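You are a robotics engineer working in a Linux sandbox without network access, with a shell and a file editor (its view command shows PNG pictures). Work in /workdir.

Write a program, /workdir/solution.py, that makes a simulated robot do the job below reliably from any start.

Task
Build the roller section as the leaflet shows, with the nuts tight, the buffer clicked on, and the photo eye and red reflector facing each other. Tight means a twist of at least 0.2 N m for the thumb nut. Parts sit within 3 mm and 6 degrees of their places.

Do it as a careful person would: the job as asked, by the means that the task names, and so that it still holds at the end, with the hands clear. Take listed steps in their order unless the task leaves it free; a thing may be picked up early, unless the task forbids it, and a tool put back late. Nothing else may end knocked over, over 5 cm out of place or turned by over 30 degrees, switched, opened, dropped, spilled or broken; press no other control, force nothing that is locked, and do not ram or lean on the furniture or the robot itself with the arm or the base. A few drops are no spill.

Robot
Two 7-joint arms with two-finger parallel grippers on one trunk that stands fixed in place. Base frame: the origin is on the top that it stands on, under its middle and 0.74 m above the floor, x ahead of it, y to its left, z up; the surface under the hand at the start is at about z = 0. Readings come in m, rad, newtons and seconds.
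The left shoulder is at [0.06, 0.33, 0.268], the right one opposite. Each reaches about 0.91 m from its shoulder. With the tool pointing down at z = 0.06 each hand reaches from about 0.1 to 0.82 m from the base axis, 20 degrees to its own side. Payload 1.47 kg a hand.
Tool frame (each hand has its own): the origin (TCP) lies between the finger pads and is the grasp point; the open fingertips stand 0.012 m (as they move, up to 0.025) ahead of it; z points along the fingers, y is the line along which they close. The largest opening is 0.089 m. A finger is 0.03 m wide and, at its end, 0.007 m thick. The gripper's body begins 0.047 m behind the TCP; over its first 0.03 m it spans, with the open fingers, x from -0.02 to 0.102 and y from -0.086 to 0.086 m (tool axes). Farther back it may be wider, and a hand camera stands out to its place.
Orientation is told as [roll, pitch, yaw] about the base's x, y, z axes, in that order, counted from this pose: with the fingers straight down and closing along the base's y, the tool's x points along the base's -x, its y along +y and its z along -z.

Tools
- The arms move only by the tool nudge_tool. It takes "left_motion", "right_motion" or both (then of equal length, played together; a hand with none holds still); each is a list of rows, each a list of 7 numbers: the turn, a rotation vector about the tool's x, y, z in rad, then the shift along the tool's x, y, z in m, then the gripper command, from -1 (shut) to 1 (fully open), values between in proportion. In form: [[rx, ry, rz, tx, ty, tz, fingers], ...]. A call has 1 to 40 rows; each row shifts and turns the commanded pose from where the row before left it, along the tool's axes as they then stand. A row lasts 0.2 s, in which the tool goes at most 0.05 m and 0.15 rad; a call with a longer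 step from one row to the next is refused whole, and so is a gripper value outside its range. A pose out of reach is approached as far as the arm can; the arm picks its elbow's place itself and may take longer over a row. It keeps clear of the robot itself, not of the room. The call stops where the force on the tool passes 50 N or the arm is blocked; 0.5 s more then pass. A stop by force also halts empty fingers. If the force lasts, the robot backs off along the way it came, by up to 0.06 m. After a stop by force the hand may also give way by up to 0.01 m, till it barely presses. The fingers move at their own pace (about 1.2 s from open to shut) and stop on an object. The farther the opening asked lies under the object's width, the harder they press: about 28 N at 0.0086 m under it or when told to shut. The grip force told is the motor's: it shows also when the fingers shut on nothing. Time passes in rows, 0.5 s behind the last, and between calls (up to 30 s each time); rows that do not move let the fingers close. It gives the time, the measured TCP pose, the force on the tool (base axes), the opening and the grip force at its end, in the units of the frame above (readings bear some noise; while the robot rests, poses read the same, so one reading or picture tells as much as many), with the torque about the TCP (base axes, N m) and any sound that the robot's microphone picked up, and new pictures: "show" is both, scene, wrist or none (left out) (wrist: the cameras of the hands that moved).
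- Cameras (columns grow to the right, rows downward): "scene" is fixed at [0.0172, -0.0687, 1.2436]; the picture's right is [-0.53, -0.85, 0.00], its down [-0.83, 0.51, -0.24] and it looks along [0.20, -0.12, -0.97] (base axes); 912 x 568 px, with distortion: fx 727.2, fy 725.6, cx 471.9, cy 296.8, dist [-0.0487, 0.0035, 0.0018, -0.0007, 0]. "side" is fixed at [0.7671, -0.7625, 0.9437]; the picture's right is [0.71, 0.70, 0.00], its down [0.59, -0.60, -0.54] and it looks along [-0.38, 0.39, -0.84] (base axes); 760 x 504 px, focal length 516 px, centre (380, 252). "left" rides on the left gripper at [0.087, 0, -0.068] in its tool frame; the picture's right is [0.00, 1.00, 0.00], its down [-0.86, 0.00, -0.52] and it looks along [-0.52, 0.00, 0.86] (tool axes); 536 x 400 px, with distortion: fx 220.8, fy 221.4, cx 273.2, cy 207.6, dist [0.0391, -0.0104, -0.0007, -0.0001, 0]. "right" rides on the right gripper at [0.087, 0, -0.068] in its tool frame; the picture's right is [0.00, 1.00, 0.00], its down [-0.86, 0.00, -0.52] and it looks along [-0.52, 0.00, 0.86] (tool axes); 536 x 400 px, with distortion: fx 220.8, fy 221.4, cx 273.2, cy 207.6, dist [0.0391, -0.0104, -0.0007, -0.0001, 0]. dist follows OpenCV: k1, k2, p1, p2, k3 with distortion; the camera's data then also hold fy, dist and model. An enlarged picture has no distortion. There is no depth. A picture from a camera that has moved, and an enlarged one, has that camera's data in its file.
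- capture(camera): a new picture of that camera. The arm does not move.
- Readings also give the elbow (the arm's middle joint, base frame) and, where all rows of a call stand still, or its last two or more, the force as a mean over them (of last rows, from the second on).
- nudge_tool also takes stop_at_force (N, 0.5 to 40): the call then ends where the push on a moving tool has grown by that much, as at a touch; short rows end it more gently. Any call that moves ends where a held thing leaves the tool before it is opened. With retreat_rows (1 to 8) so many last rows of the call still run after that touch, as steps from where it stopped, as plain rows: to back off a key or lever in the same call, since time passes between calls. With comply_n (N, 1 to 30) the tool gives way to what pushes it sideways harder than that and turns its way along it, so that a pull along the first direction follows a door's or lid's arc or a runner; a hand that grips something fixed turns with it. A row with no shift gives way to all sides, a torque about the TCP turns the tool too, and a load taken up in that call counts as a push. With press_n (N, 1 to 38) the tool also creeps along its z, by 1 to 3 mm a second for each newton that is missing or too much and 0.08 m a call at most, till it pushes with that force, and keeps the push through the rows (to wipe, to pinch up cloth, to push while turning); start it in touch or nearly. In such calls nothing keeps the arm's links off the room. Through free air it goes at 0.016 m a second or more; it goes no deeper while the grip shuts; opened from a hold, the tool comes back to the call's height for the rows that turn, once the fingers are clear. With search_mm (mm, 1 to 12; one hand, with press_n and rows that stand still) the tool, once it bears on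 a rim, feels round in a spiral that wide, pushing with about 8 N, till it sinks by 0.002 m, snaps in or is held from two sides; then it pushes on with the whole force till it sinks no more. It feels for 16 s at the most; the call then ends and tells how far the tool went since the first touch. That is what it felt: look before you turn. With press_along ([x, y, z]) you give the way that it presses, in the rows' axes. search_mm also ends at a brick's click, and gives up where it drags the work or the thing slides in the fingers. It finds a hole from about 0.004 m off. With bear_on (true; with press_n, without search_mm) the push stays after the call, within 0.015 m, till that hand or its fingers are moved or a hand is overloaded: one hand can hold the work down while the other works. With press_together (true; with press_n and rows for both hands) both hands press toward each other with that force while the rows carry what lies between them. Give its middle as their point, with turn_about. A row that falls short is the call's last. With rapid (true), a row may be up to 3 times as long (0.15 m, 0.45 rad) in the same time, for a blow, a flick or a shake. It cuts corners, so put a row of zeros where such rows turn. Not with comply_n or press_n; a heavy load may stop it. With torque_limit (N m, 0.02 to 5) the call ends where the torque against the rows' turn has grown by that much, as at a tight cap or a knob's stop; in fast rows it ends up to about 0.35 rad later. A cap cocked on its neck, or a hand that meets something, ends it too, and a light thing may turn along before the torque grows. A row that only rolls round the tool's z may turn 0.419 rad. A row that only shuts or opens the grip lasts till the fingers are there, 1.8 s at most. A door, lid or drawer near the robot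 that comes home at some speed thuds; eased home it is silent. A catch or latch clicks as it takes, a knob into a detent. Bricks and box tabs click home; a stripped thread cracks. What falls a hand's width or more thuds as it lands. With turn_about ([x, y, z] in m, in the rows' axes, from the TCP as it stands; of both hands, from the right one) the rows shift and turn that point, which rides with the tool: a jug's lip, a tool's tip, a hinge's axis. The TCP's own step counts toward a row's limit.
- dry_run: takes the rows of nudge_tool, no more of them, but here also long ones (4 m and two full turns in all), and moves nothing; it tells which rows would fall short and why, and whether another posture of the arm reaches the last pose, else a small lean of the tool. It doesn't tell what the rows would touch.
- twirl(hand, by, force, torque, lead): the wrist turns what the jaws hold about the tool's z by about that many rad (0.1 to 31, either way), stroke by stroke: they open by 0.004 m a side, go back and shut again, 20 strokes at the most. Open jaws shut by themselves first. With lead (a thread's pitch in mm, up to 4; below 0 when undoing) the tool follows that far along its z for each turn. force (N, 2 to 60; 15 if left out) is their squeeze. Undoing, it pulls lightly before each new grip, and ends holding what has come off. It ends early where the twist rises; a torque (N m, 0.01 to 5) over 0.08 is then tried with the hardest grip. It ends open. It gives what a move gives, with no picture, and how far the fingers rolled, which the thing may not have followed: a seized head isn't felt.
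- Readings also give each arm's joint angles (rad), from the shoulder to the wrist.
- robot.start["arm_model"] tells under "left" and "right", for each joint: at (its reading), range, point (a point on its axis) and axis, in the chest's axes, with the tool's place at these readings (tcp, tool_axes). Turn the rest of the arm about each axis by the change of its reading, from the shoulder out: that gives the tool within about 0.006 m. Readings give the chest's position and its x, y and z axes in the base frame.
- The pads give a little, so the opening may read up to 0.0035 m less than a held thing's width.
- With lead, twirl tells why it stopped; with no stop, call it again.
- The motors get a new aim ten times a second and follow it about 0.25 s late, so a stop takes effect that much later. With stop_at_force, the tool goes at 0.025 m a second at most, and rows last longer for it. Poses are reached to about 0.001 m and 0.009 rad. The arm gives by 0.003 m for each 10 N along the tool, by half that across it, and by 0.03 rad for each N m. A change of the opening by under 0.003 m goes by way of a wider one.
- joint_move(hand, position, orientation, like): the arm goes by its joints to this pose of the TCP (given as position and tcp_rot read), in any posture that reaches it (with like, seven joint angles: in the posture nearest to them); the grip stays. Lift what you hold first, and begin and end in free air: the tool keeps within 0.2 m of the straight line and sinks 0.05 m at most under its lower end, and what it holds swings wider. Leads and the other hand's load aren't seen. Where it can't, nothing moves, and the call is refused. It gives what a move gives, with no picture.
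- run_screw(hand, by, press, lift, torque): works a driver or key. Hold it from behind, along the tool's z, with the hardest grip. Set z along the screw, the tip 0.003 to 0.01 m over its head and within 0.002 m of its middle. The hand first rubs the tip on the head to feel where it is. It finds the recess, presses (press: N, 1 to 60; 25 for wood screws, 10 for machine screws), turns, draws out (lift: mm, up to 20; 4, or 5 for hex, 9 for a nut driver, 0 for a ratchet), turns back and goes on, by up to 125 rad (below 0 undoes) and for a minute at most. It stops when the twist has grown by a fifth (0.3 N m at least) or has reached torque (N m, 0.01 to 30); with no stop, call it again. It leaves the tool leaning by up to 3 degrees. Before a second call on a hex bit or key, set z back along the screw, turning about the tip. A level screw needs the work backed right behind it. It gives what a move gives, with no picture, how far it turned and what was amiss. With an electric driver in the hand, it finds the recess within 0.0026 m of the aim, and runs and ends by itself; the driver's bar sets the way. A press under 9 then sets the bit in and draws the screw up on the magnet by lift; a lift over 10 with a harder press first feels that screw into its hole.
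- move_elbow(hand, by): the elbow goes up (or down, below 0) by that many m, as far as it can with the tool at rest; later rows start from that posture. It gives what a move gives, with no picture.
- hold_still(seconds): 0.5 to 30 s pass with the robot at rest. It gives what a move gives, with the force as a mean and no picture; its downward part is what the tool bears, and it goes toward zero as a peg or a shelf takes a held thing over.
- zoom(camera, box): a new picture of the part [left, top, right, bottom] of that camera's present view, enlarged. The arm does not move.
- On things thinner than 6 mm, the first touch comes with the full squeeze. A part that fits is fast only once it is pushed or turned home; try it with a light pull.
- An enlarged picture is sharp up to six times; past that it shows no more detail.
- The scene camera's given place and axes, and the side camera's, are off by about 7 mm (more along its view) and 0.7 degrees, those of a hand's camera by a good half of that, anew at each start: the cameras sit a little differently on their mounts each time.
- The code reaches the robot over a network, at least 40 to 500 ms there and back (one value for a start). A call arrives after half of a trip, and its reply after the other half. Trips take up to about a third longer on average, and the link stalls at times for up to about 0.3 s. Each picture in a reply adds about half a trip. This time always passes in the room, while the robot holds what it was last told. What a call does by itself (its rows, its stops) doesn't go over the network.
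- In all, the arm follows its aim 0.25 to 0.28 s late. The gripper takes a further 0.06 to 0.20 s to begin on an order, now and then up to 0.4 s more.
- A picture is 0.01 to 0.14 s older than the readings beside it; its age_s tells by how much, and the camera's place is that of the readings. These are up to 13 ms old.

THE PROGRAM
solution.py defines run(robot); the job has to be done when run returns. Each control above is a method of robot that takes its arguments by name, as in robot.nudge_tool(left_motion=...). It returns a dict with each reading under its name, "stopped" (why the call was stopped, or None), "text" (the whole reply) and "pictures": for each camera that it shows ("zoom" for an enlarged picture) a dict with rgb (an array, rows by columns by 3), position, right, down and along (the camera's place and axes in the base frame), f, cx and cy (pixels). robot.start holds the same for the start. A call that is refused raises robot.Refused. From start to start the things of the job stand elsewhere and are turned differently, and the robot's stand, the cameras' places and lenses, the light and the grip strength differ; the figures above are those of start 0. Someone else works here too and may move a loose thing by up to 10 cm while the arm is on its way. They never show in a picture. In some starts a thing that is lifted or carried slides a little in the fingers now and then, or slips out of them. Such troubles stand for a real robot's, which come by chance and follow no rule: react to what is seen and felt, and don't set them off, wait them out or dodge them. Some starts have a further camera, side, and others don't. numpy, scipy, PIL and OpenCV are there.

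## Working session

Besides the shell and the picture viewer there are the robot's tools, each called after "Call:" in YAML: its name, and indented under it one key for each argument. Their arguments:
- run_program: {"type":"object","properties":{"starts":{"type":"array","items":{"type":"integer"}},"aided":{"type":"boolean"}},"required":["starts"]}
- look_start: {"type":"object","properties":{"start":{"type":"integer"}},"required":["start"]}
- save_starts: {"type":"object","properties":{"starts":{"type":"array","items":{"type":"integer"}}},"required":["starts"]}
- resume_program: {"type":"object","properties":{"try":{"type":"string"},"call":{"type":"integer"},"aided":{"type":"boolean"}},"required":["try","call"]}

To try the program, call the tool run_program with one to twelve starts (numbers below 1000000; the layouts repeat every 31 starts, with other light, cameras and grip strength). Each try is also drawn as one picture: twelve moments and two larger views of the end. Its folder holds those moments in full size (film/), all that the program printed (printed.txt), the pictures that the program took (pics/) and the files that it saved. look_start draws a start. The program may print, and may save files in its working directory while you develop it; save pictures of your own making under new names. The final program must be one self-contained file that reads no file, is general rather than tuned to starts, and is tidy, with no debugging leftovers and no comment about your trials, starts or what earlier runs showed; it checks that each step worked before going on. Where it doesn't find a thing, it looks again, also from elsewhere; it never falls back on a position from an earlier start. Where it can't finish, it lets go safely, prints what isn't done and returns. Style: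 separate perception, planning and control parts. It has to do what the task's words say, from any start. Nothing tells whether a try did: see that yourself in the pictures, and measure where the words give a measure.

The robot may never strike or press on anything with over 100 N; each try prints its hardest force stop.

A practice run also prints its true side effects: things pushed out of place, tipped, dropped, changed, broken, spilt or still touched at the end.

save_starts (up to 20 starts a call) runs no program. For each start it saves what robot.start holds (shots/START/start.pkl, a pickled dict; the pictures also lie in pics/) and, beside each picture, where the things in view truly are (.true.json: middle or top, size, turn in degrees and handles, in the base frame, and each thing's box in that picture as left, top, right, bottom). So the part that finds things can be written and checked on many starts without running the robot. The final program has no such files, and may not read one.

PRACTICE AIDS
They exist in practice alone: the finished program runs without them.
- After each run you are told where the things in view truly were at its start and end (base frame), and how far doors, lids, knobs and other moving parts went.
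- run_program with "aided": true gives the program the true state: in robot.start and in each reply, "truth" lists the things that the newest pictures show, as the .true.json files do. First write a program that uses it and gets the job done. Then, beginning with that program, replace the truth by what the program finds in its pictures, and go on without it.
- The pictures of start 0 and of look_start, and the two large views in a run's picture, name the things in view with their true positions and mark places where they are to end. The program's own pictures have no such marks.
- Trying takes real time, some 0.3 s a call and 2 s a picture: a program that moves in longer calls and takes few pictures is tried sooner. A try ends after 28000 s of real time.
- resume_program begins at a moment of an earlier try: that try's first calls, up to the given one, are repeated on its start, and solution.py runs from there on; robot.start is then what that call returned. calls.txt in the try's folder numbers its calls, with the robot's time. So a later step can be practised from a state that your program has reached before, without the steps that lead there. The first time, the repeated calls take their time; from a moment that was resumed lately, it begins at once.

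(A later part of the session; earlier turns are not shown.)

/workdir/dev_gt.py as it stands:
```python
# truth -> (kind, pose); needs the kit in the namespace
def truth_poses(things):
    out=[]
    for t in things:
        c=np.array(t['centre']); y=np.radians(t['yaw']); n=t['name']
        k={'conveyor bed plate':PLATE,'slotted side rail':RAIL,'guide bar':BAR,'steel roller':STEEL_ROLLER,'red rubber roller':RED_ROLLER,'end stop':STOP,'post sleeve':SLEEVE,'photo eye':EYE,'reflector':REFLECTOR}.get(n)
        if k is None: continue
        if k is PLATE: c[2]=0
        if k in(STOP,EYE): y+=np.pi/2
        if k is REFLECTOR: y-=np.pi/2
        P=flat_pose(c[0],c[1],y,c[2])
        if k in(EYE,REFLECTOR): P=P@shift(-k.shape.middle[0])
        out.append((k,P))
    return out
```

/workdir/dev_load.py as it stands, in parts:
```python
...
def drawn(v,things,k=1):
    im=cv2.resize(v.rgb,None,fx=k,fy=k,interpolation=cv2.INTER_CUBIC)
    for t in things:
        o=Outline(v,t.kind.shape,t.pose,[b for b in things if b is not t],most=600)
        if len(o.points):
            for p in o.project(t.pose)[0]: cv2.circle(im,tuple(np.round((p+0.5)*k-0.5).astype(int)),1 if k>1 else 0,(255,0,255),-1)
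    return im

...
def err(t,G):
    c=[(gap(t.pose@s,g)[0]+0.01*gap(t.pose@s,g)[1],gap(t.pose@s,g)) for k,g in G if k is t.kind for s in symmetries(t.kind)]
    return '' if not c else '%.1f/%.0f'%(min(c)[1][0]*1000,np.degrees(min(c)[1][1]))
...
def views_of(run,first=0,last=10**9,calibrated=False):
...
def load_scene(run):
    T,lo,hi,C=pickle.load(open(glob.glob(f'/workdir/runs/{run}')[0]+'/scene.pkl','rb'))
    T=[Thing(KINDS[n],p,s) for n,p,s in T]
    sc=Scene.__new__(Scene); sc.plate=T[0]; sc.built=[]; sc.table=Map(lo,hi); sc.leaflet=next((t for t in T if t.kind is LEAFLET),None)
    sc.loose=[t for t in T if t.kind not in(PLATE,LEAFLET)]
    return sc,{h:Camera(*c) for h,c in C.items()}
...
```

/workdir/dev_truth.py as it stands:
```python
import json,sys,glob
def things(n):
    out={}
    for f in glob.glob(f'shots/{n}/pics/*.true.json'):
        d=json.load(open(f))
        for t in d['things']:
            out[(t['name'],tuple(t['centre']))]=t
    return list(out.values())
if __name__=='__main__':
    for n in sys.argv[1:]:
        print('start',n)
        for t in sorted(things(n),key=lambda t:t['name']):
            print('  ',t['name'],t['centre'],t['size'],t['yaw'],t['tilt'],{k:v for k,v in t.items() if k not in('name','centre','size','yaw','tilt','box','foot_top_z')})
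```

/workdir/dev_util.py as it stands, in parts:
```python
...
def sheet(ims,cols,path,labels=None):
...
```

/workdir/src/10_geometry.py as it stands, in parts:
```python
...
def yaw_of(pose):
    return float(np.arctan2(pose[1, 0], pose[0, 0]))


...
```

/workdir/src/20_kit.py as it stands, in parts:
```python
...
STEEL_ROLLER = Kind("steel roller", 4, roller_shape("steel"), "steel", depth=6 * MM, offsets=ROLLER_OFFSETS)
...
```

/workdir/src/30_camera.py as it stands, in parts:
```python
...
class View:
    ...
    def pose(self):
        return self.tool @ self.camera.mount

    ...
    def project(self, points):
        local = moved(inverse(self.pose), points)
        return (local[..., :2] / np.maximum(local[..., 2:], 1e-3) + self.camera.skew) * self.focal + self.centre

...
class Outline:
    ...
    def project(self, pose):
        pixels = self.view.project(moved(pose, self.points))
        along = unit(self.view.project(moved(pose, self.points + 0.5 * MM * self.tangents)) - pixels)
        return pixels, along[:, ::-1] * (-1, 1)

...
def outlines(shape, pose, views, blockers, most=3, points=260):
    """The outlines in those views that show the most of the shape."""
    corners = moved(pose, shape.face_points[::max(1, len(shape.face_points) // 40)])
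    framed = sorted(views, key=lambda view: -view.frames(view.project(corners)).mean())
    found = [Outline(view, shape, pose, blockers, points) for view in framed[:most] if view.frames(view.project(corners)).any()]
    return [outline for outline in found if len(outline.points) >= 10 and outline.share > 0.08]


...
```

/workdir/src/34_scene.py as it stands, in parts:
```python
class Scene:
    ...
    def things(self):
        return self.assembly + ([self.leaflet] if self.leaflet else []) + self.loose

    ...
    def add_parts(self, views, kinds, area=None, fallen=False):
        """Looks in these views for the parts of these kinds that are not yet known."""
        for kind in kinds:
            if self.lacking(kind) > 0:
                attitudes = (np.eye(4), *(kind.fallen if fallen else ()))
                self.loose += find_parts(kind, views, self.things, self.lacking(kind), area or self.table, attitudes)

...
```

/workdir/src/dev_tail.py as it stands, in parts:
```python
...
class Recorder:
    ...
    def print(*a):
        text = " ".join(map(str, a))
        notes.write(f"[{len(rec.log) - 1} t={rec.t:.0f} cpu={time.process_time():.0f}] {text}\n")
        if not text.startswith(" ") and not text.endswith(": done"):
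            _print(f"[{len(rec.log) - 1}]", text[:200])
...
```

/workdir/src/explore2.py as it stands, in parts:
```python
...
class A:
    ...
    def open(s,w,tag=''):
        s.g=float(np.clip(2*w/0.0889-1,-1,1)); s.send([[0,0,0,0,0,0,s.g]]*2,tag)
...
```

```bash
cd /workdir && cat > /tmp/h.py <<'E'
exec(open('dev_load.py').read())
ims=[]
_g=grounded
def grounded(kind,seed,att,views,known,*a):
    t=_g(kind,seed,att,views,known,*a)
    if kind is STEEL_ROLLER:
        print('  ',seed[:2,3]*1000,round(yaw_of(seed),2),'->',t.pose[:3,3]*1000,round(yaw_of(t.pose),2),round(t.score,2),err(t,G))
        if t.score>0.3 and float(err(t,G).split('/')[0])>4 and len(ims)<8:
            for l in outlines(t.kind.shape,t.pose,views,known,1):
                c=l.view.project(t.pose[:3,3]).astype(int)*2; ims.append(drawn(l.view,[t],2)[max(0,c[1]-180):c[1]+180,max(0,c[0]-180):c[0]+180])
    return t
for n in (5,9):
    run=f'014_start{n}'
    sc,cams=load_scene(run); cams,V=views_of(run,last=41,calibrated=True); G=truth_poses(dev_truth.things(n))
    sc.loose=[t for t in sc.loose if t.kind is not STEEL_ROLLER]
    sc.add_parts(V,[STEEL_ROLLER]); print()
sheet(ims,4,'pics/s.png')
E
./py /tmp/h.py
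```

```text
   [641. 365.] 3.03 -> [645.03 370.78  16.  ] 2.99 0.33 6.8/0
   [200. 269.] 1.63 -> [201.29 273.44  22.  ] 1.63 0.55 1.6/1
   [248. 275.] 1.63 -> [249.14 274.66  22.  ] 1.59 0.62 1.7/1
   [293. 275.] 1.63 -> [295.64 275.88  22.  ] 1.59 0.58 2.0/1
   [659. 362.] 3.03 -> [648.43 369.43  16.  ] 3.0 0.31 6.4/1
   [623. 368.] 2.91 -> [628.36 357.04  16.  ] 3.04 0.17 18.0/3
   [677. 359.] 3.03 -> [667.6  367.38  16.  ] 2.96 0.25 22.9/1
   [605. 371.] 2.91 -> [614.82 375.58  16.  ] 3.07 0.11 32.3/5
   [155.17 270.77] 1.63 -> [165.67 280.76  16.  ] 1.69 0.02 37.9/5
   [341.82 276.95] 1.59 -> [340.87 265.97  22.  ] 1.6 0.03 46.6/0

   [464. 501.] 2.21 -> [466.15 500.69  16.  ] 2.22 0.52 0.3/1
   [476. 486.] 2.21 -> [480.28 489.49  16.  ] 2.17 0.35 18.3/1
   [452. 516.] 2.21 -> [454.61 521.5   16.  ] 2.32 0.22 23.5/7
   [350. 306.] 1.63 -> [349.65 304.26  22.  ] 1.6 0.6 1.4/0
   [395. 303.] 1.63 -> [396.06 305.97  22.  ] 1.6 0.64 1.0/0
   [533. 309.] 1.63 -> [535.32 310.71  22.  ] 1.6 0.57 1.7/0
   [488. 468.] 2.21 -> [483.6  477.97  16.  ] 2.21 0.53 29.0/1
   [440. 534.] 2.21 -> [448.38 528.89  16.  ] 2.32 0.16 33.0/7
   [429.4  472.69] 2.22 -> [439.91 480.9   16.  ] 2.21 0.0 32.9/1
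   [502.9  528.69] 2.22 -> [495.65 519.1   16.  ] 2.43 0.03 34.7/13
   [303.47 302.86] 1.6 -> [301.84 291.95  22.  ] 1.58 0.03 48.4/2
   [442.24 307.43] 1.6 -> [442.28 306.64  22.  ] 1.6 0.02 46.3/0
   [489.14 309.35] 1.6 -> [489.06 307.69  22.  ] 1.6 0.05 46.0/0
   [581.5  312.07] 1.6 -> [590.63 301.08  16.  ] 1.83 0.0 56.5/13
```

View /workdir/pics/s.png

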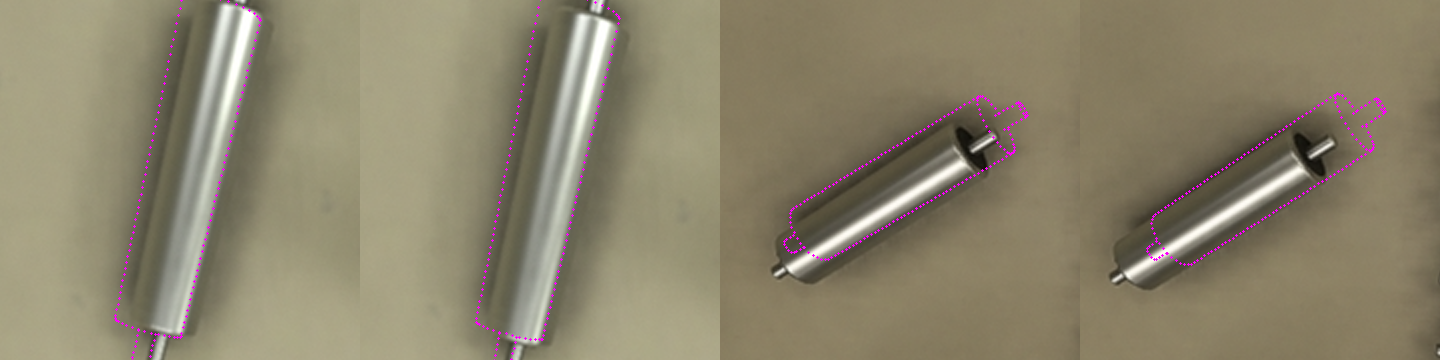

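```bash
cd /workdir && ls && wc -l src/* && cat src/00_header.py src/10_geometry.py src/20_kit.py src/25_robot.py
```

```text
dev_edit.py
dev_fit0.py
dev_gt.py
dev_load.py
dev_truth.py
dev_util.py
mk
pics
py
runs
shots
solution.py
src
start0
   17 src/00_header.py
  180 src/10_geometry.py
  158 src/20_kit.py
   52 src/25_robot.py
  234 src/30_camera.py
  307 src/32_find.py
   82 src/34_scene.py
  315 src/40_plan.py
  144 src/50_arm.py
  299 src/60_build.py
   69 src/dev_tail.py
   68 src/explore2.py
   36 src/explore_base.py
 1961 total
"""Builds the roller section of the leaflet with two arms.

The file has five parts: geometry, the kit (what the leaflet shows), perception, planning and control.
Lengths are in metres and angles in radians; a pose is a 4 x 4 matrix in the robot's base frame.
"""
import itertools
from dataclasses import dataclass, field
from functools import cached_property, lru_cache

import cv2
import numpy as np
from scipy.spatial import ConvexHull
from scipy.spatial.transform import Rotation

HANDS = ("left", "right")
MM = 0.001


# ======================================================================================================================
# Geometry
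# ======================================================================================================================

def pose_of(position=(0.0, 0.0, 0.0), rotation=None):
    pose = np.eye(4)
    pose[:3, 3] = position
    if rotation is not None:
        pose[:3, :3] = rotation
    return pose


def shift(x=0.0, y=0.0, z=0.0):
    return pose_of((x, y, z))


def turn(x=0.0, y=0.0, z=0.0):
    """The pose that turns by this rotation vector."""
    return pose_of(rotation=cv2.Rodrigues(np.array([x, y, z], float))[0])


def flat_pose(x, y, yaw, z=0.0):
    return shift(x, y, z) @ turn(z=yaw)


def twist(values):
    """The pose for three shifts and a rotation vector."""
    return shift(*values[:3]) @ turn(*values[3:6])


def inverse(pose):
    return pose_of(-pose[:3, :3].T @ pose[:3, 3], pose[:3, :3].T)


def moved(pose, points):
    return np.asarray(points) @ pose[:3, :3].T + pose[:3, 3]


def rotation_vector(pose):
    return Rotation.from_matrix(pose[:3, :3]).as_rotvec()


def gap(a, b):
    """Distance and angle between two poses."""
    return float(np.linalg.norm(a[:3, 3] - b[:3, 3])), float(np.linalg.norm(rotation_vector(inverse(a) @ b)))


def yaw_of(pose):
    return float(np.arctan2(pose[1, 0], pose[0, 0]))


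def wrapped(angle, period=2 * np.pi):
    return (angle + period / 2) % period - period / 2


def unit(vectors):
    return vectors / np.maximum(np.linalg.norm(vectors, axis=-1, keepdims=True), 1e-12)


def between(a, b, share):
    """The pose that lies this share of the straight way from a to b."""
    return pose_of(a[:3, 3] + share * (b[:3, 3] - a[:3, 3]), (a @ turn(*share * rotation_vector(inverse(a) @ b)))[:3, :3])


def spaced(a, b, step):
    """Evenly spaced points between a and b, without the ends."""
    count = max(1, round(np.linalg.norm(b - a) / step))
    return a + (np.arange(count)[:, None] + 0.5) / count * (b - a)


class Solid:
    """A convex body. Its tint names the colour it shows; a body that is not drawn gives no edges to look for."""

    def __init__(self, points, tint=None, drawn=True):
        self.points, self.tint, self.drawn = np.asarray(points, float), tint, drawn
        self.hull = ConvexHull(self.points)
        self.planes = self.hull.equations[np.unique(self.hull.equations.round(6), axis=0, return_index=True)[1]]

    def placed(self, pose):
        return Solid(moved(pose, self.points), self.tint, self.drawn)

    def edges(self):
        """Each edge's two ends and the normals of the two faces that meet there."""
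        hull = self.hull
        for face, neighbours in enumerate(hull.neighbors):
            for corner, other in enumerate(neighbours):
                first, second = hull.equations[face, :3], hull.equations[other, :3]
                if other > face and first @ second < 0.9999:
                    a, b = self.points[np.delete(hull.simplices[face], corner)]
                    yield a, b, first, second


def box(xs, ys, zs, tint=None, drawn=True):
    """A box from three ranges in millimetres; a single number is a width about zero."""
    ranges = [(-r / 2, r / 2) if np.isscalar(r) else r for r in (xs, ys, zs)]
    return Solid(np.array(list(itertools.product(*ranges))) * MM, tint, drawn)


def ring(x, y, z, radius, sides=24, phase=0.0):
    """The corners of a level polygon, from millimetres."""
    angles = phase + np.arange(sides) * 2 * np.pi / sides
    return np.column_stack([x + radius * np.cos(angles), y + radius * np.sin(angles), np.full(sides, z)]) * MM


def lathe(x, y, profile, tint=None, sides=24, phase=0.0, drawn=True):
    """An upright convex body from (height, radius) pairs in millimetres."""
    return Solid(np.vstack([ring(x, y, z, radius, sides, phase) for z, radius in profile]), tint, drawn)


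class Shape:
    """A rigid thing made of solids and flat outlines, sampled along its edges and over its faces."""

    def __init__(self, solids, outlines=(), step=2 * MM):
        self.solids = list(solids)
        self.planes = np.vstack([solid.planes for solid in self.solids])
        self.first_planes = np.cumsum([0] + [len(solid.planes) for solid in self.solids[:-1]])
        self.corners = np.vstack([solid.points for solid in self.solids])
        self.low, self.high = self.corners.min(axis=0), self.corners.max(axis=0)
        self.middle, self.radius = (self.low + self.high) / 2, np.linalg.norm(self.high - self.low) / 2
        self._sample_edges(outlines, step)
        self._sample_faces(step)

    def _sample_edges(self, outlines, step):
        lines = [edge for solid in self.solids if solid.drawn for edge in solid.edges()]
        for corners, normal in outlines:
            lines += [(a, b, normal, normal) for a, b in zip(corners, np.roll(corners, -1, axis=0))]
        rows = [np.concatenate([point, unit(b - a), first, second])
                for a, b, first, second in lines for point in spaced(a, b, step)]
        rows = np.array(rows).reshape(-1, 12)
        points, _, first, second = np.split(rows, 4, axis=1)
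        outside = self.distance(points + 0.1 * MM * (first + second)) > 0
        across = 0.1 * MM * (first - second)
        seam = outside & (np.minimum(self.distance(points + across), self.distance(points - across)) < -0.01 * MM)
        buried = self.distance(points) < -0.1 * MM
        self.edge_points, self.tangents, self.first, self.second = np.split(rows[~seam & ~buried], 4, axis=1)
        bend = (self.first * self.second).sum(axis=1)
        self.sharp = (bend < 0.6) | (bend > 0.9999)
        self.edge_weights = np.ones(len(self.sharp))

    def _sample_faces(self, step):
        random = np.random.default_rng(0)
        points, normals, tints = [], [], []
        for solid in self.solids:
            triangles = solid.points[solid.hull.simplices]
            areas = np.linalg.norm(np.cross(triangles[:, 1] - triangles[:, 0], triangles[:, 2] - triangles[:, 0]), axis=1)
            count = int(np.clip(areas.sum() / (2 * step) ** 2, 12, 600))
            chosen = random.choice(len(areas), count, p=areas / areas.sum())
            points.append(np.einsum("nk,nkd->nd", random.dirichlet([1, 1, 1], count), triangles[chosen]))
            normals.append(solid.hull.equations[chosen, :3])
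            tints += [solid.tint or ""] * count
        self.face_points, self.face_normals, self.face_tints = np.vstack(points), np.vstack(normals), np.array(tints)

    @cached_property
    def skin(self):
        """Points spread over the whole surface."""
        points = np.vstack([self.corners, self.edge_points, self.face_points])
        return points[np.unique(np.round(points / (3 * MM)), axis=0, return_index=True)[1]]

    def _heights(self, points):
        return points @ self.planes[:, :3].T + self.planes[:, 3]

    def distance(self, points):
        """A lower bound of the points' distance, below zero inside."""
        return np.maximum.reduceat(self._heights(points), self.first_planes, axis=1).min(axis=1)

    def hides(self, points, eye, margin):
        """Which points lie behind this shape, grown by the margin, as seen from the eye."""
        sight = points - eye
        along = np.clip((sight @ (self.middle - eye)) / (sight * sight).sum(axis=1), 0.0, 1.0)
        near = np.linalg.norm(eye + along[:, None] * sight - self.middle, axis=1) < self.radius + abs(margin)
        hidden = np.zeros(len(points), bool)
        if near.any():
            at_point = self._heights(points[near]) - margin
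            rate = self._heights(eye) - margin - at_point
            crossing = -at_point / np.where(np.abs(rate) < 1e-12, 1e-12, rate)
            enter = np.maximum.reduceat(np.where(rate < 0, crossing, 0.0), self.first_planes, axis=1)
            leave = np.minimum.reduceat(np.where(rate >= 0, crossing, 1.0), self.first_planes, axis=1)
            hidden[near] = (np.maximum(enter, 0.0) < np.minimum(leave, 1.0)).any(axis=1)
        return hidden

# ======================================================================================================================
# The kit: shapes in millimetres, and the places that the leaflet gives them
# ======================================================================================================================

UP = np.array([0.0, 0.0, 1.0])
PLATE_TOP, STUD_TOP, PIN_TOP, POST_TOP = 10, 77, 41, 91
RAIL_MIDDLE, RAIL_SIDE, HOLE_REACH = -16.5, 70, 145
SLOTS = tuple(46 * (k - 2.5) for k in range(6))
STUDS = tuple((RAIL_MIDDLE + end * HOLE_REACH, side * RAIL_SIDE) for end in (-1, 1) for side in (1, -1))
POST_AT, POST_SIDE, PIN_AT, PIN_SIDE = 29.5, 98, 166.5, 25
ARROW = np.array([(-137, -99.5), (-47, -99.5), (-47, -107), (-17, -96.5), (-47, -86), (-47, -93.5), (-137, -93.5)]) * MM
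SQUARE = dict(sides=4, phase=np.pi / 4)


def holes(places, radius, half_height, **polygon):
    """The mouths of upright through holes."""
    return [(ring(x, 0, side * half_height, radius, **polygon), side * UP) for x in places for side in (1, -1)]


def lying(solid):
    """An upright body laid along x."""
    return solid.placed(turn(y=np.pi / 2))


def plate_shape():
    solids = [box(362.4, 223.4, (0, PLATE_TOP), "plain"), box((-137, -25), (-99, -94), (PLATE_TOP, 10.2), "red", False)]
    solids += [lathe(x, y, [(PLATE_TOP, 3), (STUD_TOP - 1, 3), (STUD_TOP, 2)], sides=16) for x, y in STUDS]
    for side in (1, -1):
        solids.append(lathe(PIN_AT, side * PIN_SIDE, [(PLATE_TOP, 3), (PIN_TOP - 5, 3), (PIN_TOP, 1.5)], sides=16))
        solids.append(lathe(POST_AT, side * POST_SIDE, [(PLATE_TOP, 5.66), (POST_TOP - 5, 5.66), (POST_TOP, 2.8)], **SQUARE))
    return Shape(solids, [(np.array([(x, y, 10.3 * MM) for x, y in ARROW]), UP)], step=4 * MM)


def rail_shape():
    solids = [box(316, 16, (-18, 5), "black")]
    walls = [(-158, 0)] + [(x + side * 4.5, side) for x in SLOTS for side in (-1, 1)] + [(158, 0)]
    for ends in zip(walls[::2], walls[1::2]):
        corners = [(x + side * chamfer, y, z) for x, side in ends for z, chamfer in ((5, 0), (14, 0), (18, 2.6))
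                   for y in (-8, 8)]
        solids.append(Solid(np.array(corners) * MM, "black"))
    return Shape(solids, holes((-HOLE_REACH, HOLE_REACH), 4, 18, sides=12), step=3 * MM)


def roller_shape(tint):
    """A steel roller's sides mirror the table, so they count for less than its ends and its axle."""
    shape = Shape([lying(lathe(0, 0, [(-60, 16), (60, 16)], tint, sides=32)),
                   lying(lathe(0, 0, [(-76, 4), (76, 4)], sides=12))], step=2.5 * MM)
    if tint == "steel":
        shape.edge_weights[np.abs(shape.edge_points[:, 0]) < 59.9 * MM] = 0.25
    return shape


def socketed(*solids):
    """A part that goes onto a post. Its off-centre hole tells its heading, so the hole's edges count for more."""
    shape = Shape(solids, holes((0,), 6.5, 11, **SQUARE), 1.5 * MM)
    shape.edge_weights[np.abs(shape.edge_points[:, :2]).max(axis=1) < 5 * MM] = 4.0
    return shape


def rack_shape():
    solids = [box(290, (y - 6, y + 6), (0, 6), "wood") for y in (-40, 40)]
    solids += [box((x - 4, x + 4), 68, (0, 6), "wood") for x in (-139, 139)]
    solids += [box((46.4 * k - 6, 46.4 * k + 6), (y - 6, y + 6), (6, 18), "wood") for k in range(-3, 4) for y in (-40, 40)]
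    return Shape(solids, step=4 * MM)


BOARD = shift(z=3 * MM) @ turn(y=np.radians(-60))


def leaflet_shape():
    """The board leans back along x from its lower edge, over a flat foot."""
    return Shape([box((0, 300), 420, (-3, 0), "plain").placed(BOARD), box((0, 200), 420, (0, 3))], step=6 * MM)


def spins(count):
    return [turn(z=2 * np.pi * k / count) for k in range(count)]


FLIP = turn(x=np.pi)
ON_SIDE, ON_END = [turn(x=np.pi / 2)], [turn(y=np.pi / 2)]


@dataclass(frozen=True, eq=False)
class Kind:
    """A sort of thing.

    spin: how many turns about its upright axis look alike; flips: whether it is the same upside down;
    fallen: how else it can lie; depth: how far the fingertips reach past its middle; offsets: where along it
    it may be gripped; enough: the share of its outline that has to be in view to know it.
    """
    name: str
    count: int
    shape: Shape
    tint: str
    spin: int = 2
    flips: bool = False
    fallen: tuple = ()
    depth: float = 0.0
    offsets: tuple = (0.0,)
    enough: float = 0.6


PLATE = Kind("bed plate", 1, plate_shape(), "plain", spin=1, enough=0.3)
LEAFLET = Kind("leaflet", 1, leaflet_shape(), "plain", spin=1, enough=0.2)
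RACK = Kind("roller rack", 1, rack_shape(), "wood", enough=0.3)
LONG_OFFSETS, ROLLER_OFFSETS = (0.0, 0.023, -0.023, 0.046, -0.046), (0.0, 0.014, -0.014, 0.028, -0.028)
RAIL = Kind("side rail", 2, rail_shape(), "black", fallen=(*ON_SIDE, FLIP), depth=11 * MM, offsets=LONG_OFFSETS)
BAR = Kind("guide bar", 2, Shape([box(316, 16, 18, "yellow")], holes((-HOLE_REACH, HOLE_REACH), 4, 9, sides=12), 3 * MM),
           "yellow", flips=True, fallen=(*ON_SIDE,), depth=1 * MM, offsets=LONG_OFFSETS)
STEEL_ROLLER = Kind("steel roller", 4, roller_shape("steel"), "steel", depth=6 * MM, offsets=ROLLER_OFFSETS)
HIGHLIGHT = (box(120, 18, (-4, 16), "shiny"), box(152, 6, 8, "shiny"))
RED_ROLLER = Kind("red roller", 2, roller_shape("red"), "red", depth=6 * MM, offsets=ROLLER_OFFSETS)
NUT = Kind("thumb nut", 4, Shape([lathe(0, 0, [(-6, 13.7), (6, 13.7)], "gold")], holes((0,), 3.3, 6, sides=12), 1.5 * MM),
           "gold", spin=12, flips=True, fallen=(*ON_SIDE,), depth=2.5 * MM)
STOP = Kind("end stop", 1, Shape([box(84, 14, 62, "blue")], holes((-PIN_SIDE, PIN_SIDE), 4, 31, sides=12)),
            "blue", flips=True, fallen=(*ON_SIDE, *ON_END), offsets=(0.0, 0.015, -0.015))
BUFFER = Kind("buffer", 1, Shape([box(72, 24.4, (3, 10), "black"), box(72, (7.2, 12.2), (-10, 3), "black"),
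                                  box(72, (-12.2, -7.2), (-10, 3), "black")], step=1.5 * MM),
              "black", fallen=(*ON_SIDE, *ON_END, FLIP), depth=6 * MM, offsets=(0.0, 0.012, -0.012))
SLEEVE = Kind("post sleeve", 2, Shape([box(19.6, 19.6, 56, "grey")], holes((0,), 6.5, 28, **SQUARE), 1.5 * MM),
              "grey", spin=4, flips=True, fallen=(*ON_SIDE,))
EYE = Kind("photo eye", 1, socketed(box((-9.6, 16.2), 21.8, 22, "orange"), lying(lathe(0, 0, [(16.2, 8), (24.4, 8)], "black"))),
           "orange", spin=1, flips=True, fallen=(*ON_SIDE, *ON_END, turn(y=-np.pi / 2)), depth=7 * MM)
REFLECTOR = Kind("reflector", 1, socketed(box((-9.6, 16), 29.8, 22, "white"), box((16, 18.4), 26, 18, "red")),
                 "white", spin=1, flips=True, fallen=(*ON_SIDE, *ON_END, turn(y=-np.pi / 2)), depth=7 * MM)
ROLLERS = (RED_ROLLER, STEEL_ROLLER)
PARTS = (RAIL, BAR, *ROLLERS, STOP, BUFFER, EYE, REFLECTOR, SLEEVE, NUT)
RACK_LEVEL, SLOT_PITCH = 6 * MM, 46.2 * MM


@dataclass(frozen=True, eq=False)
class Step:
    """A part's place on the plate, and how far above that place it first meets what it goes onto."""
    name: str
    kind: Kind
    place: np.ndarray
    entry: float


def leaflet_steps():
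    """The leaflet's steps in their order. The plate's x runs along its arrow, which lies on its side of negative y."""
    def steps(kind, entry, *places):
        return [Step(kind.name + (f" {number}" if len(places) > 1 else ""), kind,
                     flat_pose(x * MM, y * MM, np.radians(yaw), z * MM), entry * MM)
                for number, (x, y, z, yaw) in enumerate(places, 1)]

    rollers = [Step(f"{kind.name} in slot {number}", kind, flat_pose((RAIL_MIDDLE + slot) * MM, 0, np.pi / 2, 38 * MM), 24 * MM)
               for number, (slot, kind) in enumerate(zip(SLOTS, [STEEL_ROLLER] * 3 + [RED_ROLLER, STEEL_ROLLER, RED_ROLLER]), 1)]
    return (*steps(RAIL, STUD_TOP - PLATE_TOP, (RAIL_MIDDLE, RAIL_SIDE, 28, 0), (RAIL_MIDDLE, -RAIL_SIDE, 28, 0)), *rollers,
            *steps(BAR, STUD_TOP - 46, (RAIL_MIDDLE, RAIL_SIDE, 55, 0), (RAIL_MIDDLE, -RAIL_SIDE, 55, 0)),
            *steps(NUT, STUD_TOP - 64, *((x, y, 70, 0) for x, y in STUDS)),
            *steps(STOP, PIN_TOP - PLATE_TOP, (PIN_AT, 0, 41, 90)), *steps(BUFFER, 13, (PIN_AT, 0, 69, 90)),
            *steps(SLEEVE, POST_TOP - PLATE_TOP, (POST_AT, POST_SIDE, 38, 0), (POST_AT, -POST_SIDE, 38, 0)),
            *steps(EYE, POST_TOP - 66, (POST_AT, -POST_SIDE, 77, 90)), *steps(REFLECTOR, POST_TOP - 66, (POST_AT, POST_SIDE, 77, -90)))


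STEPS = leaflet_steps()
# ======================================================================================================================
# The robot's body
# ======================================================================================================================

WIDEST = 88.9 * MM
FINGERS_DOWN = np.diag([-1.0, 1.0, -1.0, 1.0])
SHOULDERS = {"left": np.array([0.06, 0.33, 0.268]), "right": np.array([0.06, -0.33, 0.268])}
OUTWARD = {"left": 1, "right": -1}
WRIST_BEHIND, WRIST_ASIDE = 0.247, 0.076
FINGER_BOXES = 6
CAMERA_MOUNT = shift(0.087, 0.0, -0.0675) @ turn(y=-0.5434) @ turn(z=np.pi / 2)


def other(hand):
    return HANDS[1 - HANDS.index(hand)]


def tip_reach(opening):
    """How far the fingertips stand ahead of the TCP."""
    return np.sqrt(0.055 ** 2 - (opening / 2 - 0.009) ** 2) - 0.030


@lru_cache(maxsize=None)
def hand_boxes(opening_mm):
    """The hand as boxes, each a lower and an upper corner in the tool's axes: the fingers first, then the rest."""
    half, tip = opening_mm / 2, tip_reach(opening_mm * MM) / MM
    side = [((-15, 15), (half, half + 7.5), (tip - 14, tip)), ((-15, 15), (half, half + 13.5), (tip - 38, tip - 14)),
            ((-15, 15), (half, half + 24), (tip - 52, tip - 38)), ((-18, 18), (half, 50 + 0.6 * half), (-50, tip - 52))]
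    sides = [ranges for x, (y0, y1), z in side for ranges in ((x, (y0, y1), z), (x, (-y1, -y0), z))]
    body = [((-27, 27), (-60 - 0.6 * half, 60 + 0.6 * half), (-85, -47)), ((-40, 40), (-54, 54), (-170, -85)),
            ((-58, -34), (-15, 15), (-120, -80)), ((20, 113), (-20, 20), (-104, -62)), ((-46, 46), (-46, 46), (-300, -170))]
    return np.array(sides + body).transpose(0, 2, 1) * MM


@lru_cache(maxsize=None)
def finger_shape(opening_mm):
    """The parts of the hand that its own camera sees."""
    return Shape([box(*corners.T / MM) for corners in hand_boxes(opening_mm)[:9]], step=0.05)


def stand_shape():
    solids = [lathe(0, 0, [(0, 53), (48, 53)], sides=12), lathe(0, 0, [(48, 30), (80, 30)], sides=8),
              box((-110, 76), 60, (78, 100)), lathe(-7, 0, [(100, 20), (700, 20)], sides=8)]
    for x, y, _ in np.array(list(SHOULDERS.values())) / MM:
        solids += [lathe(x, y, [(0, 66), (16, 66)], sides=12), lathe(x, y, [(16, 53), (330, 53)], sides=12)]
    return Shape(solids, step=6 * MM)


STAND = stand_shape()
SHOULDER_SWEEP = Shape([lathe(x / MM, y / MM, [(170, 115), (620, 115)], sides=12) for x, y, _ in SHOULDERS.values()], step=0.01)
```

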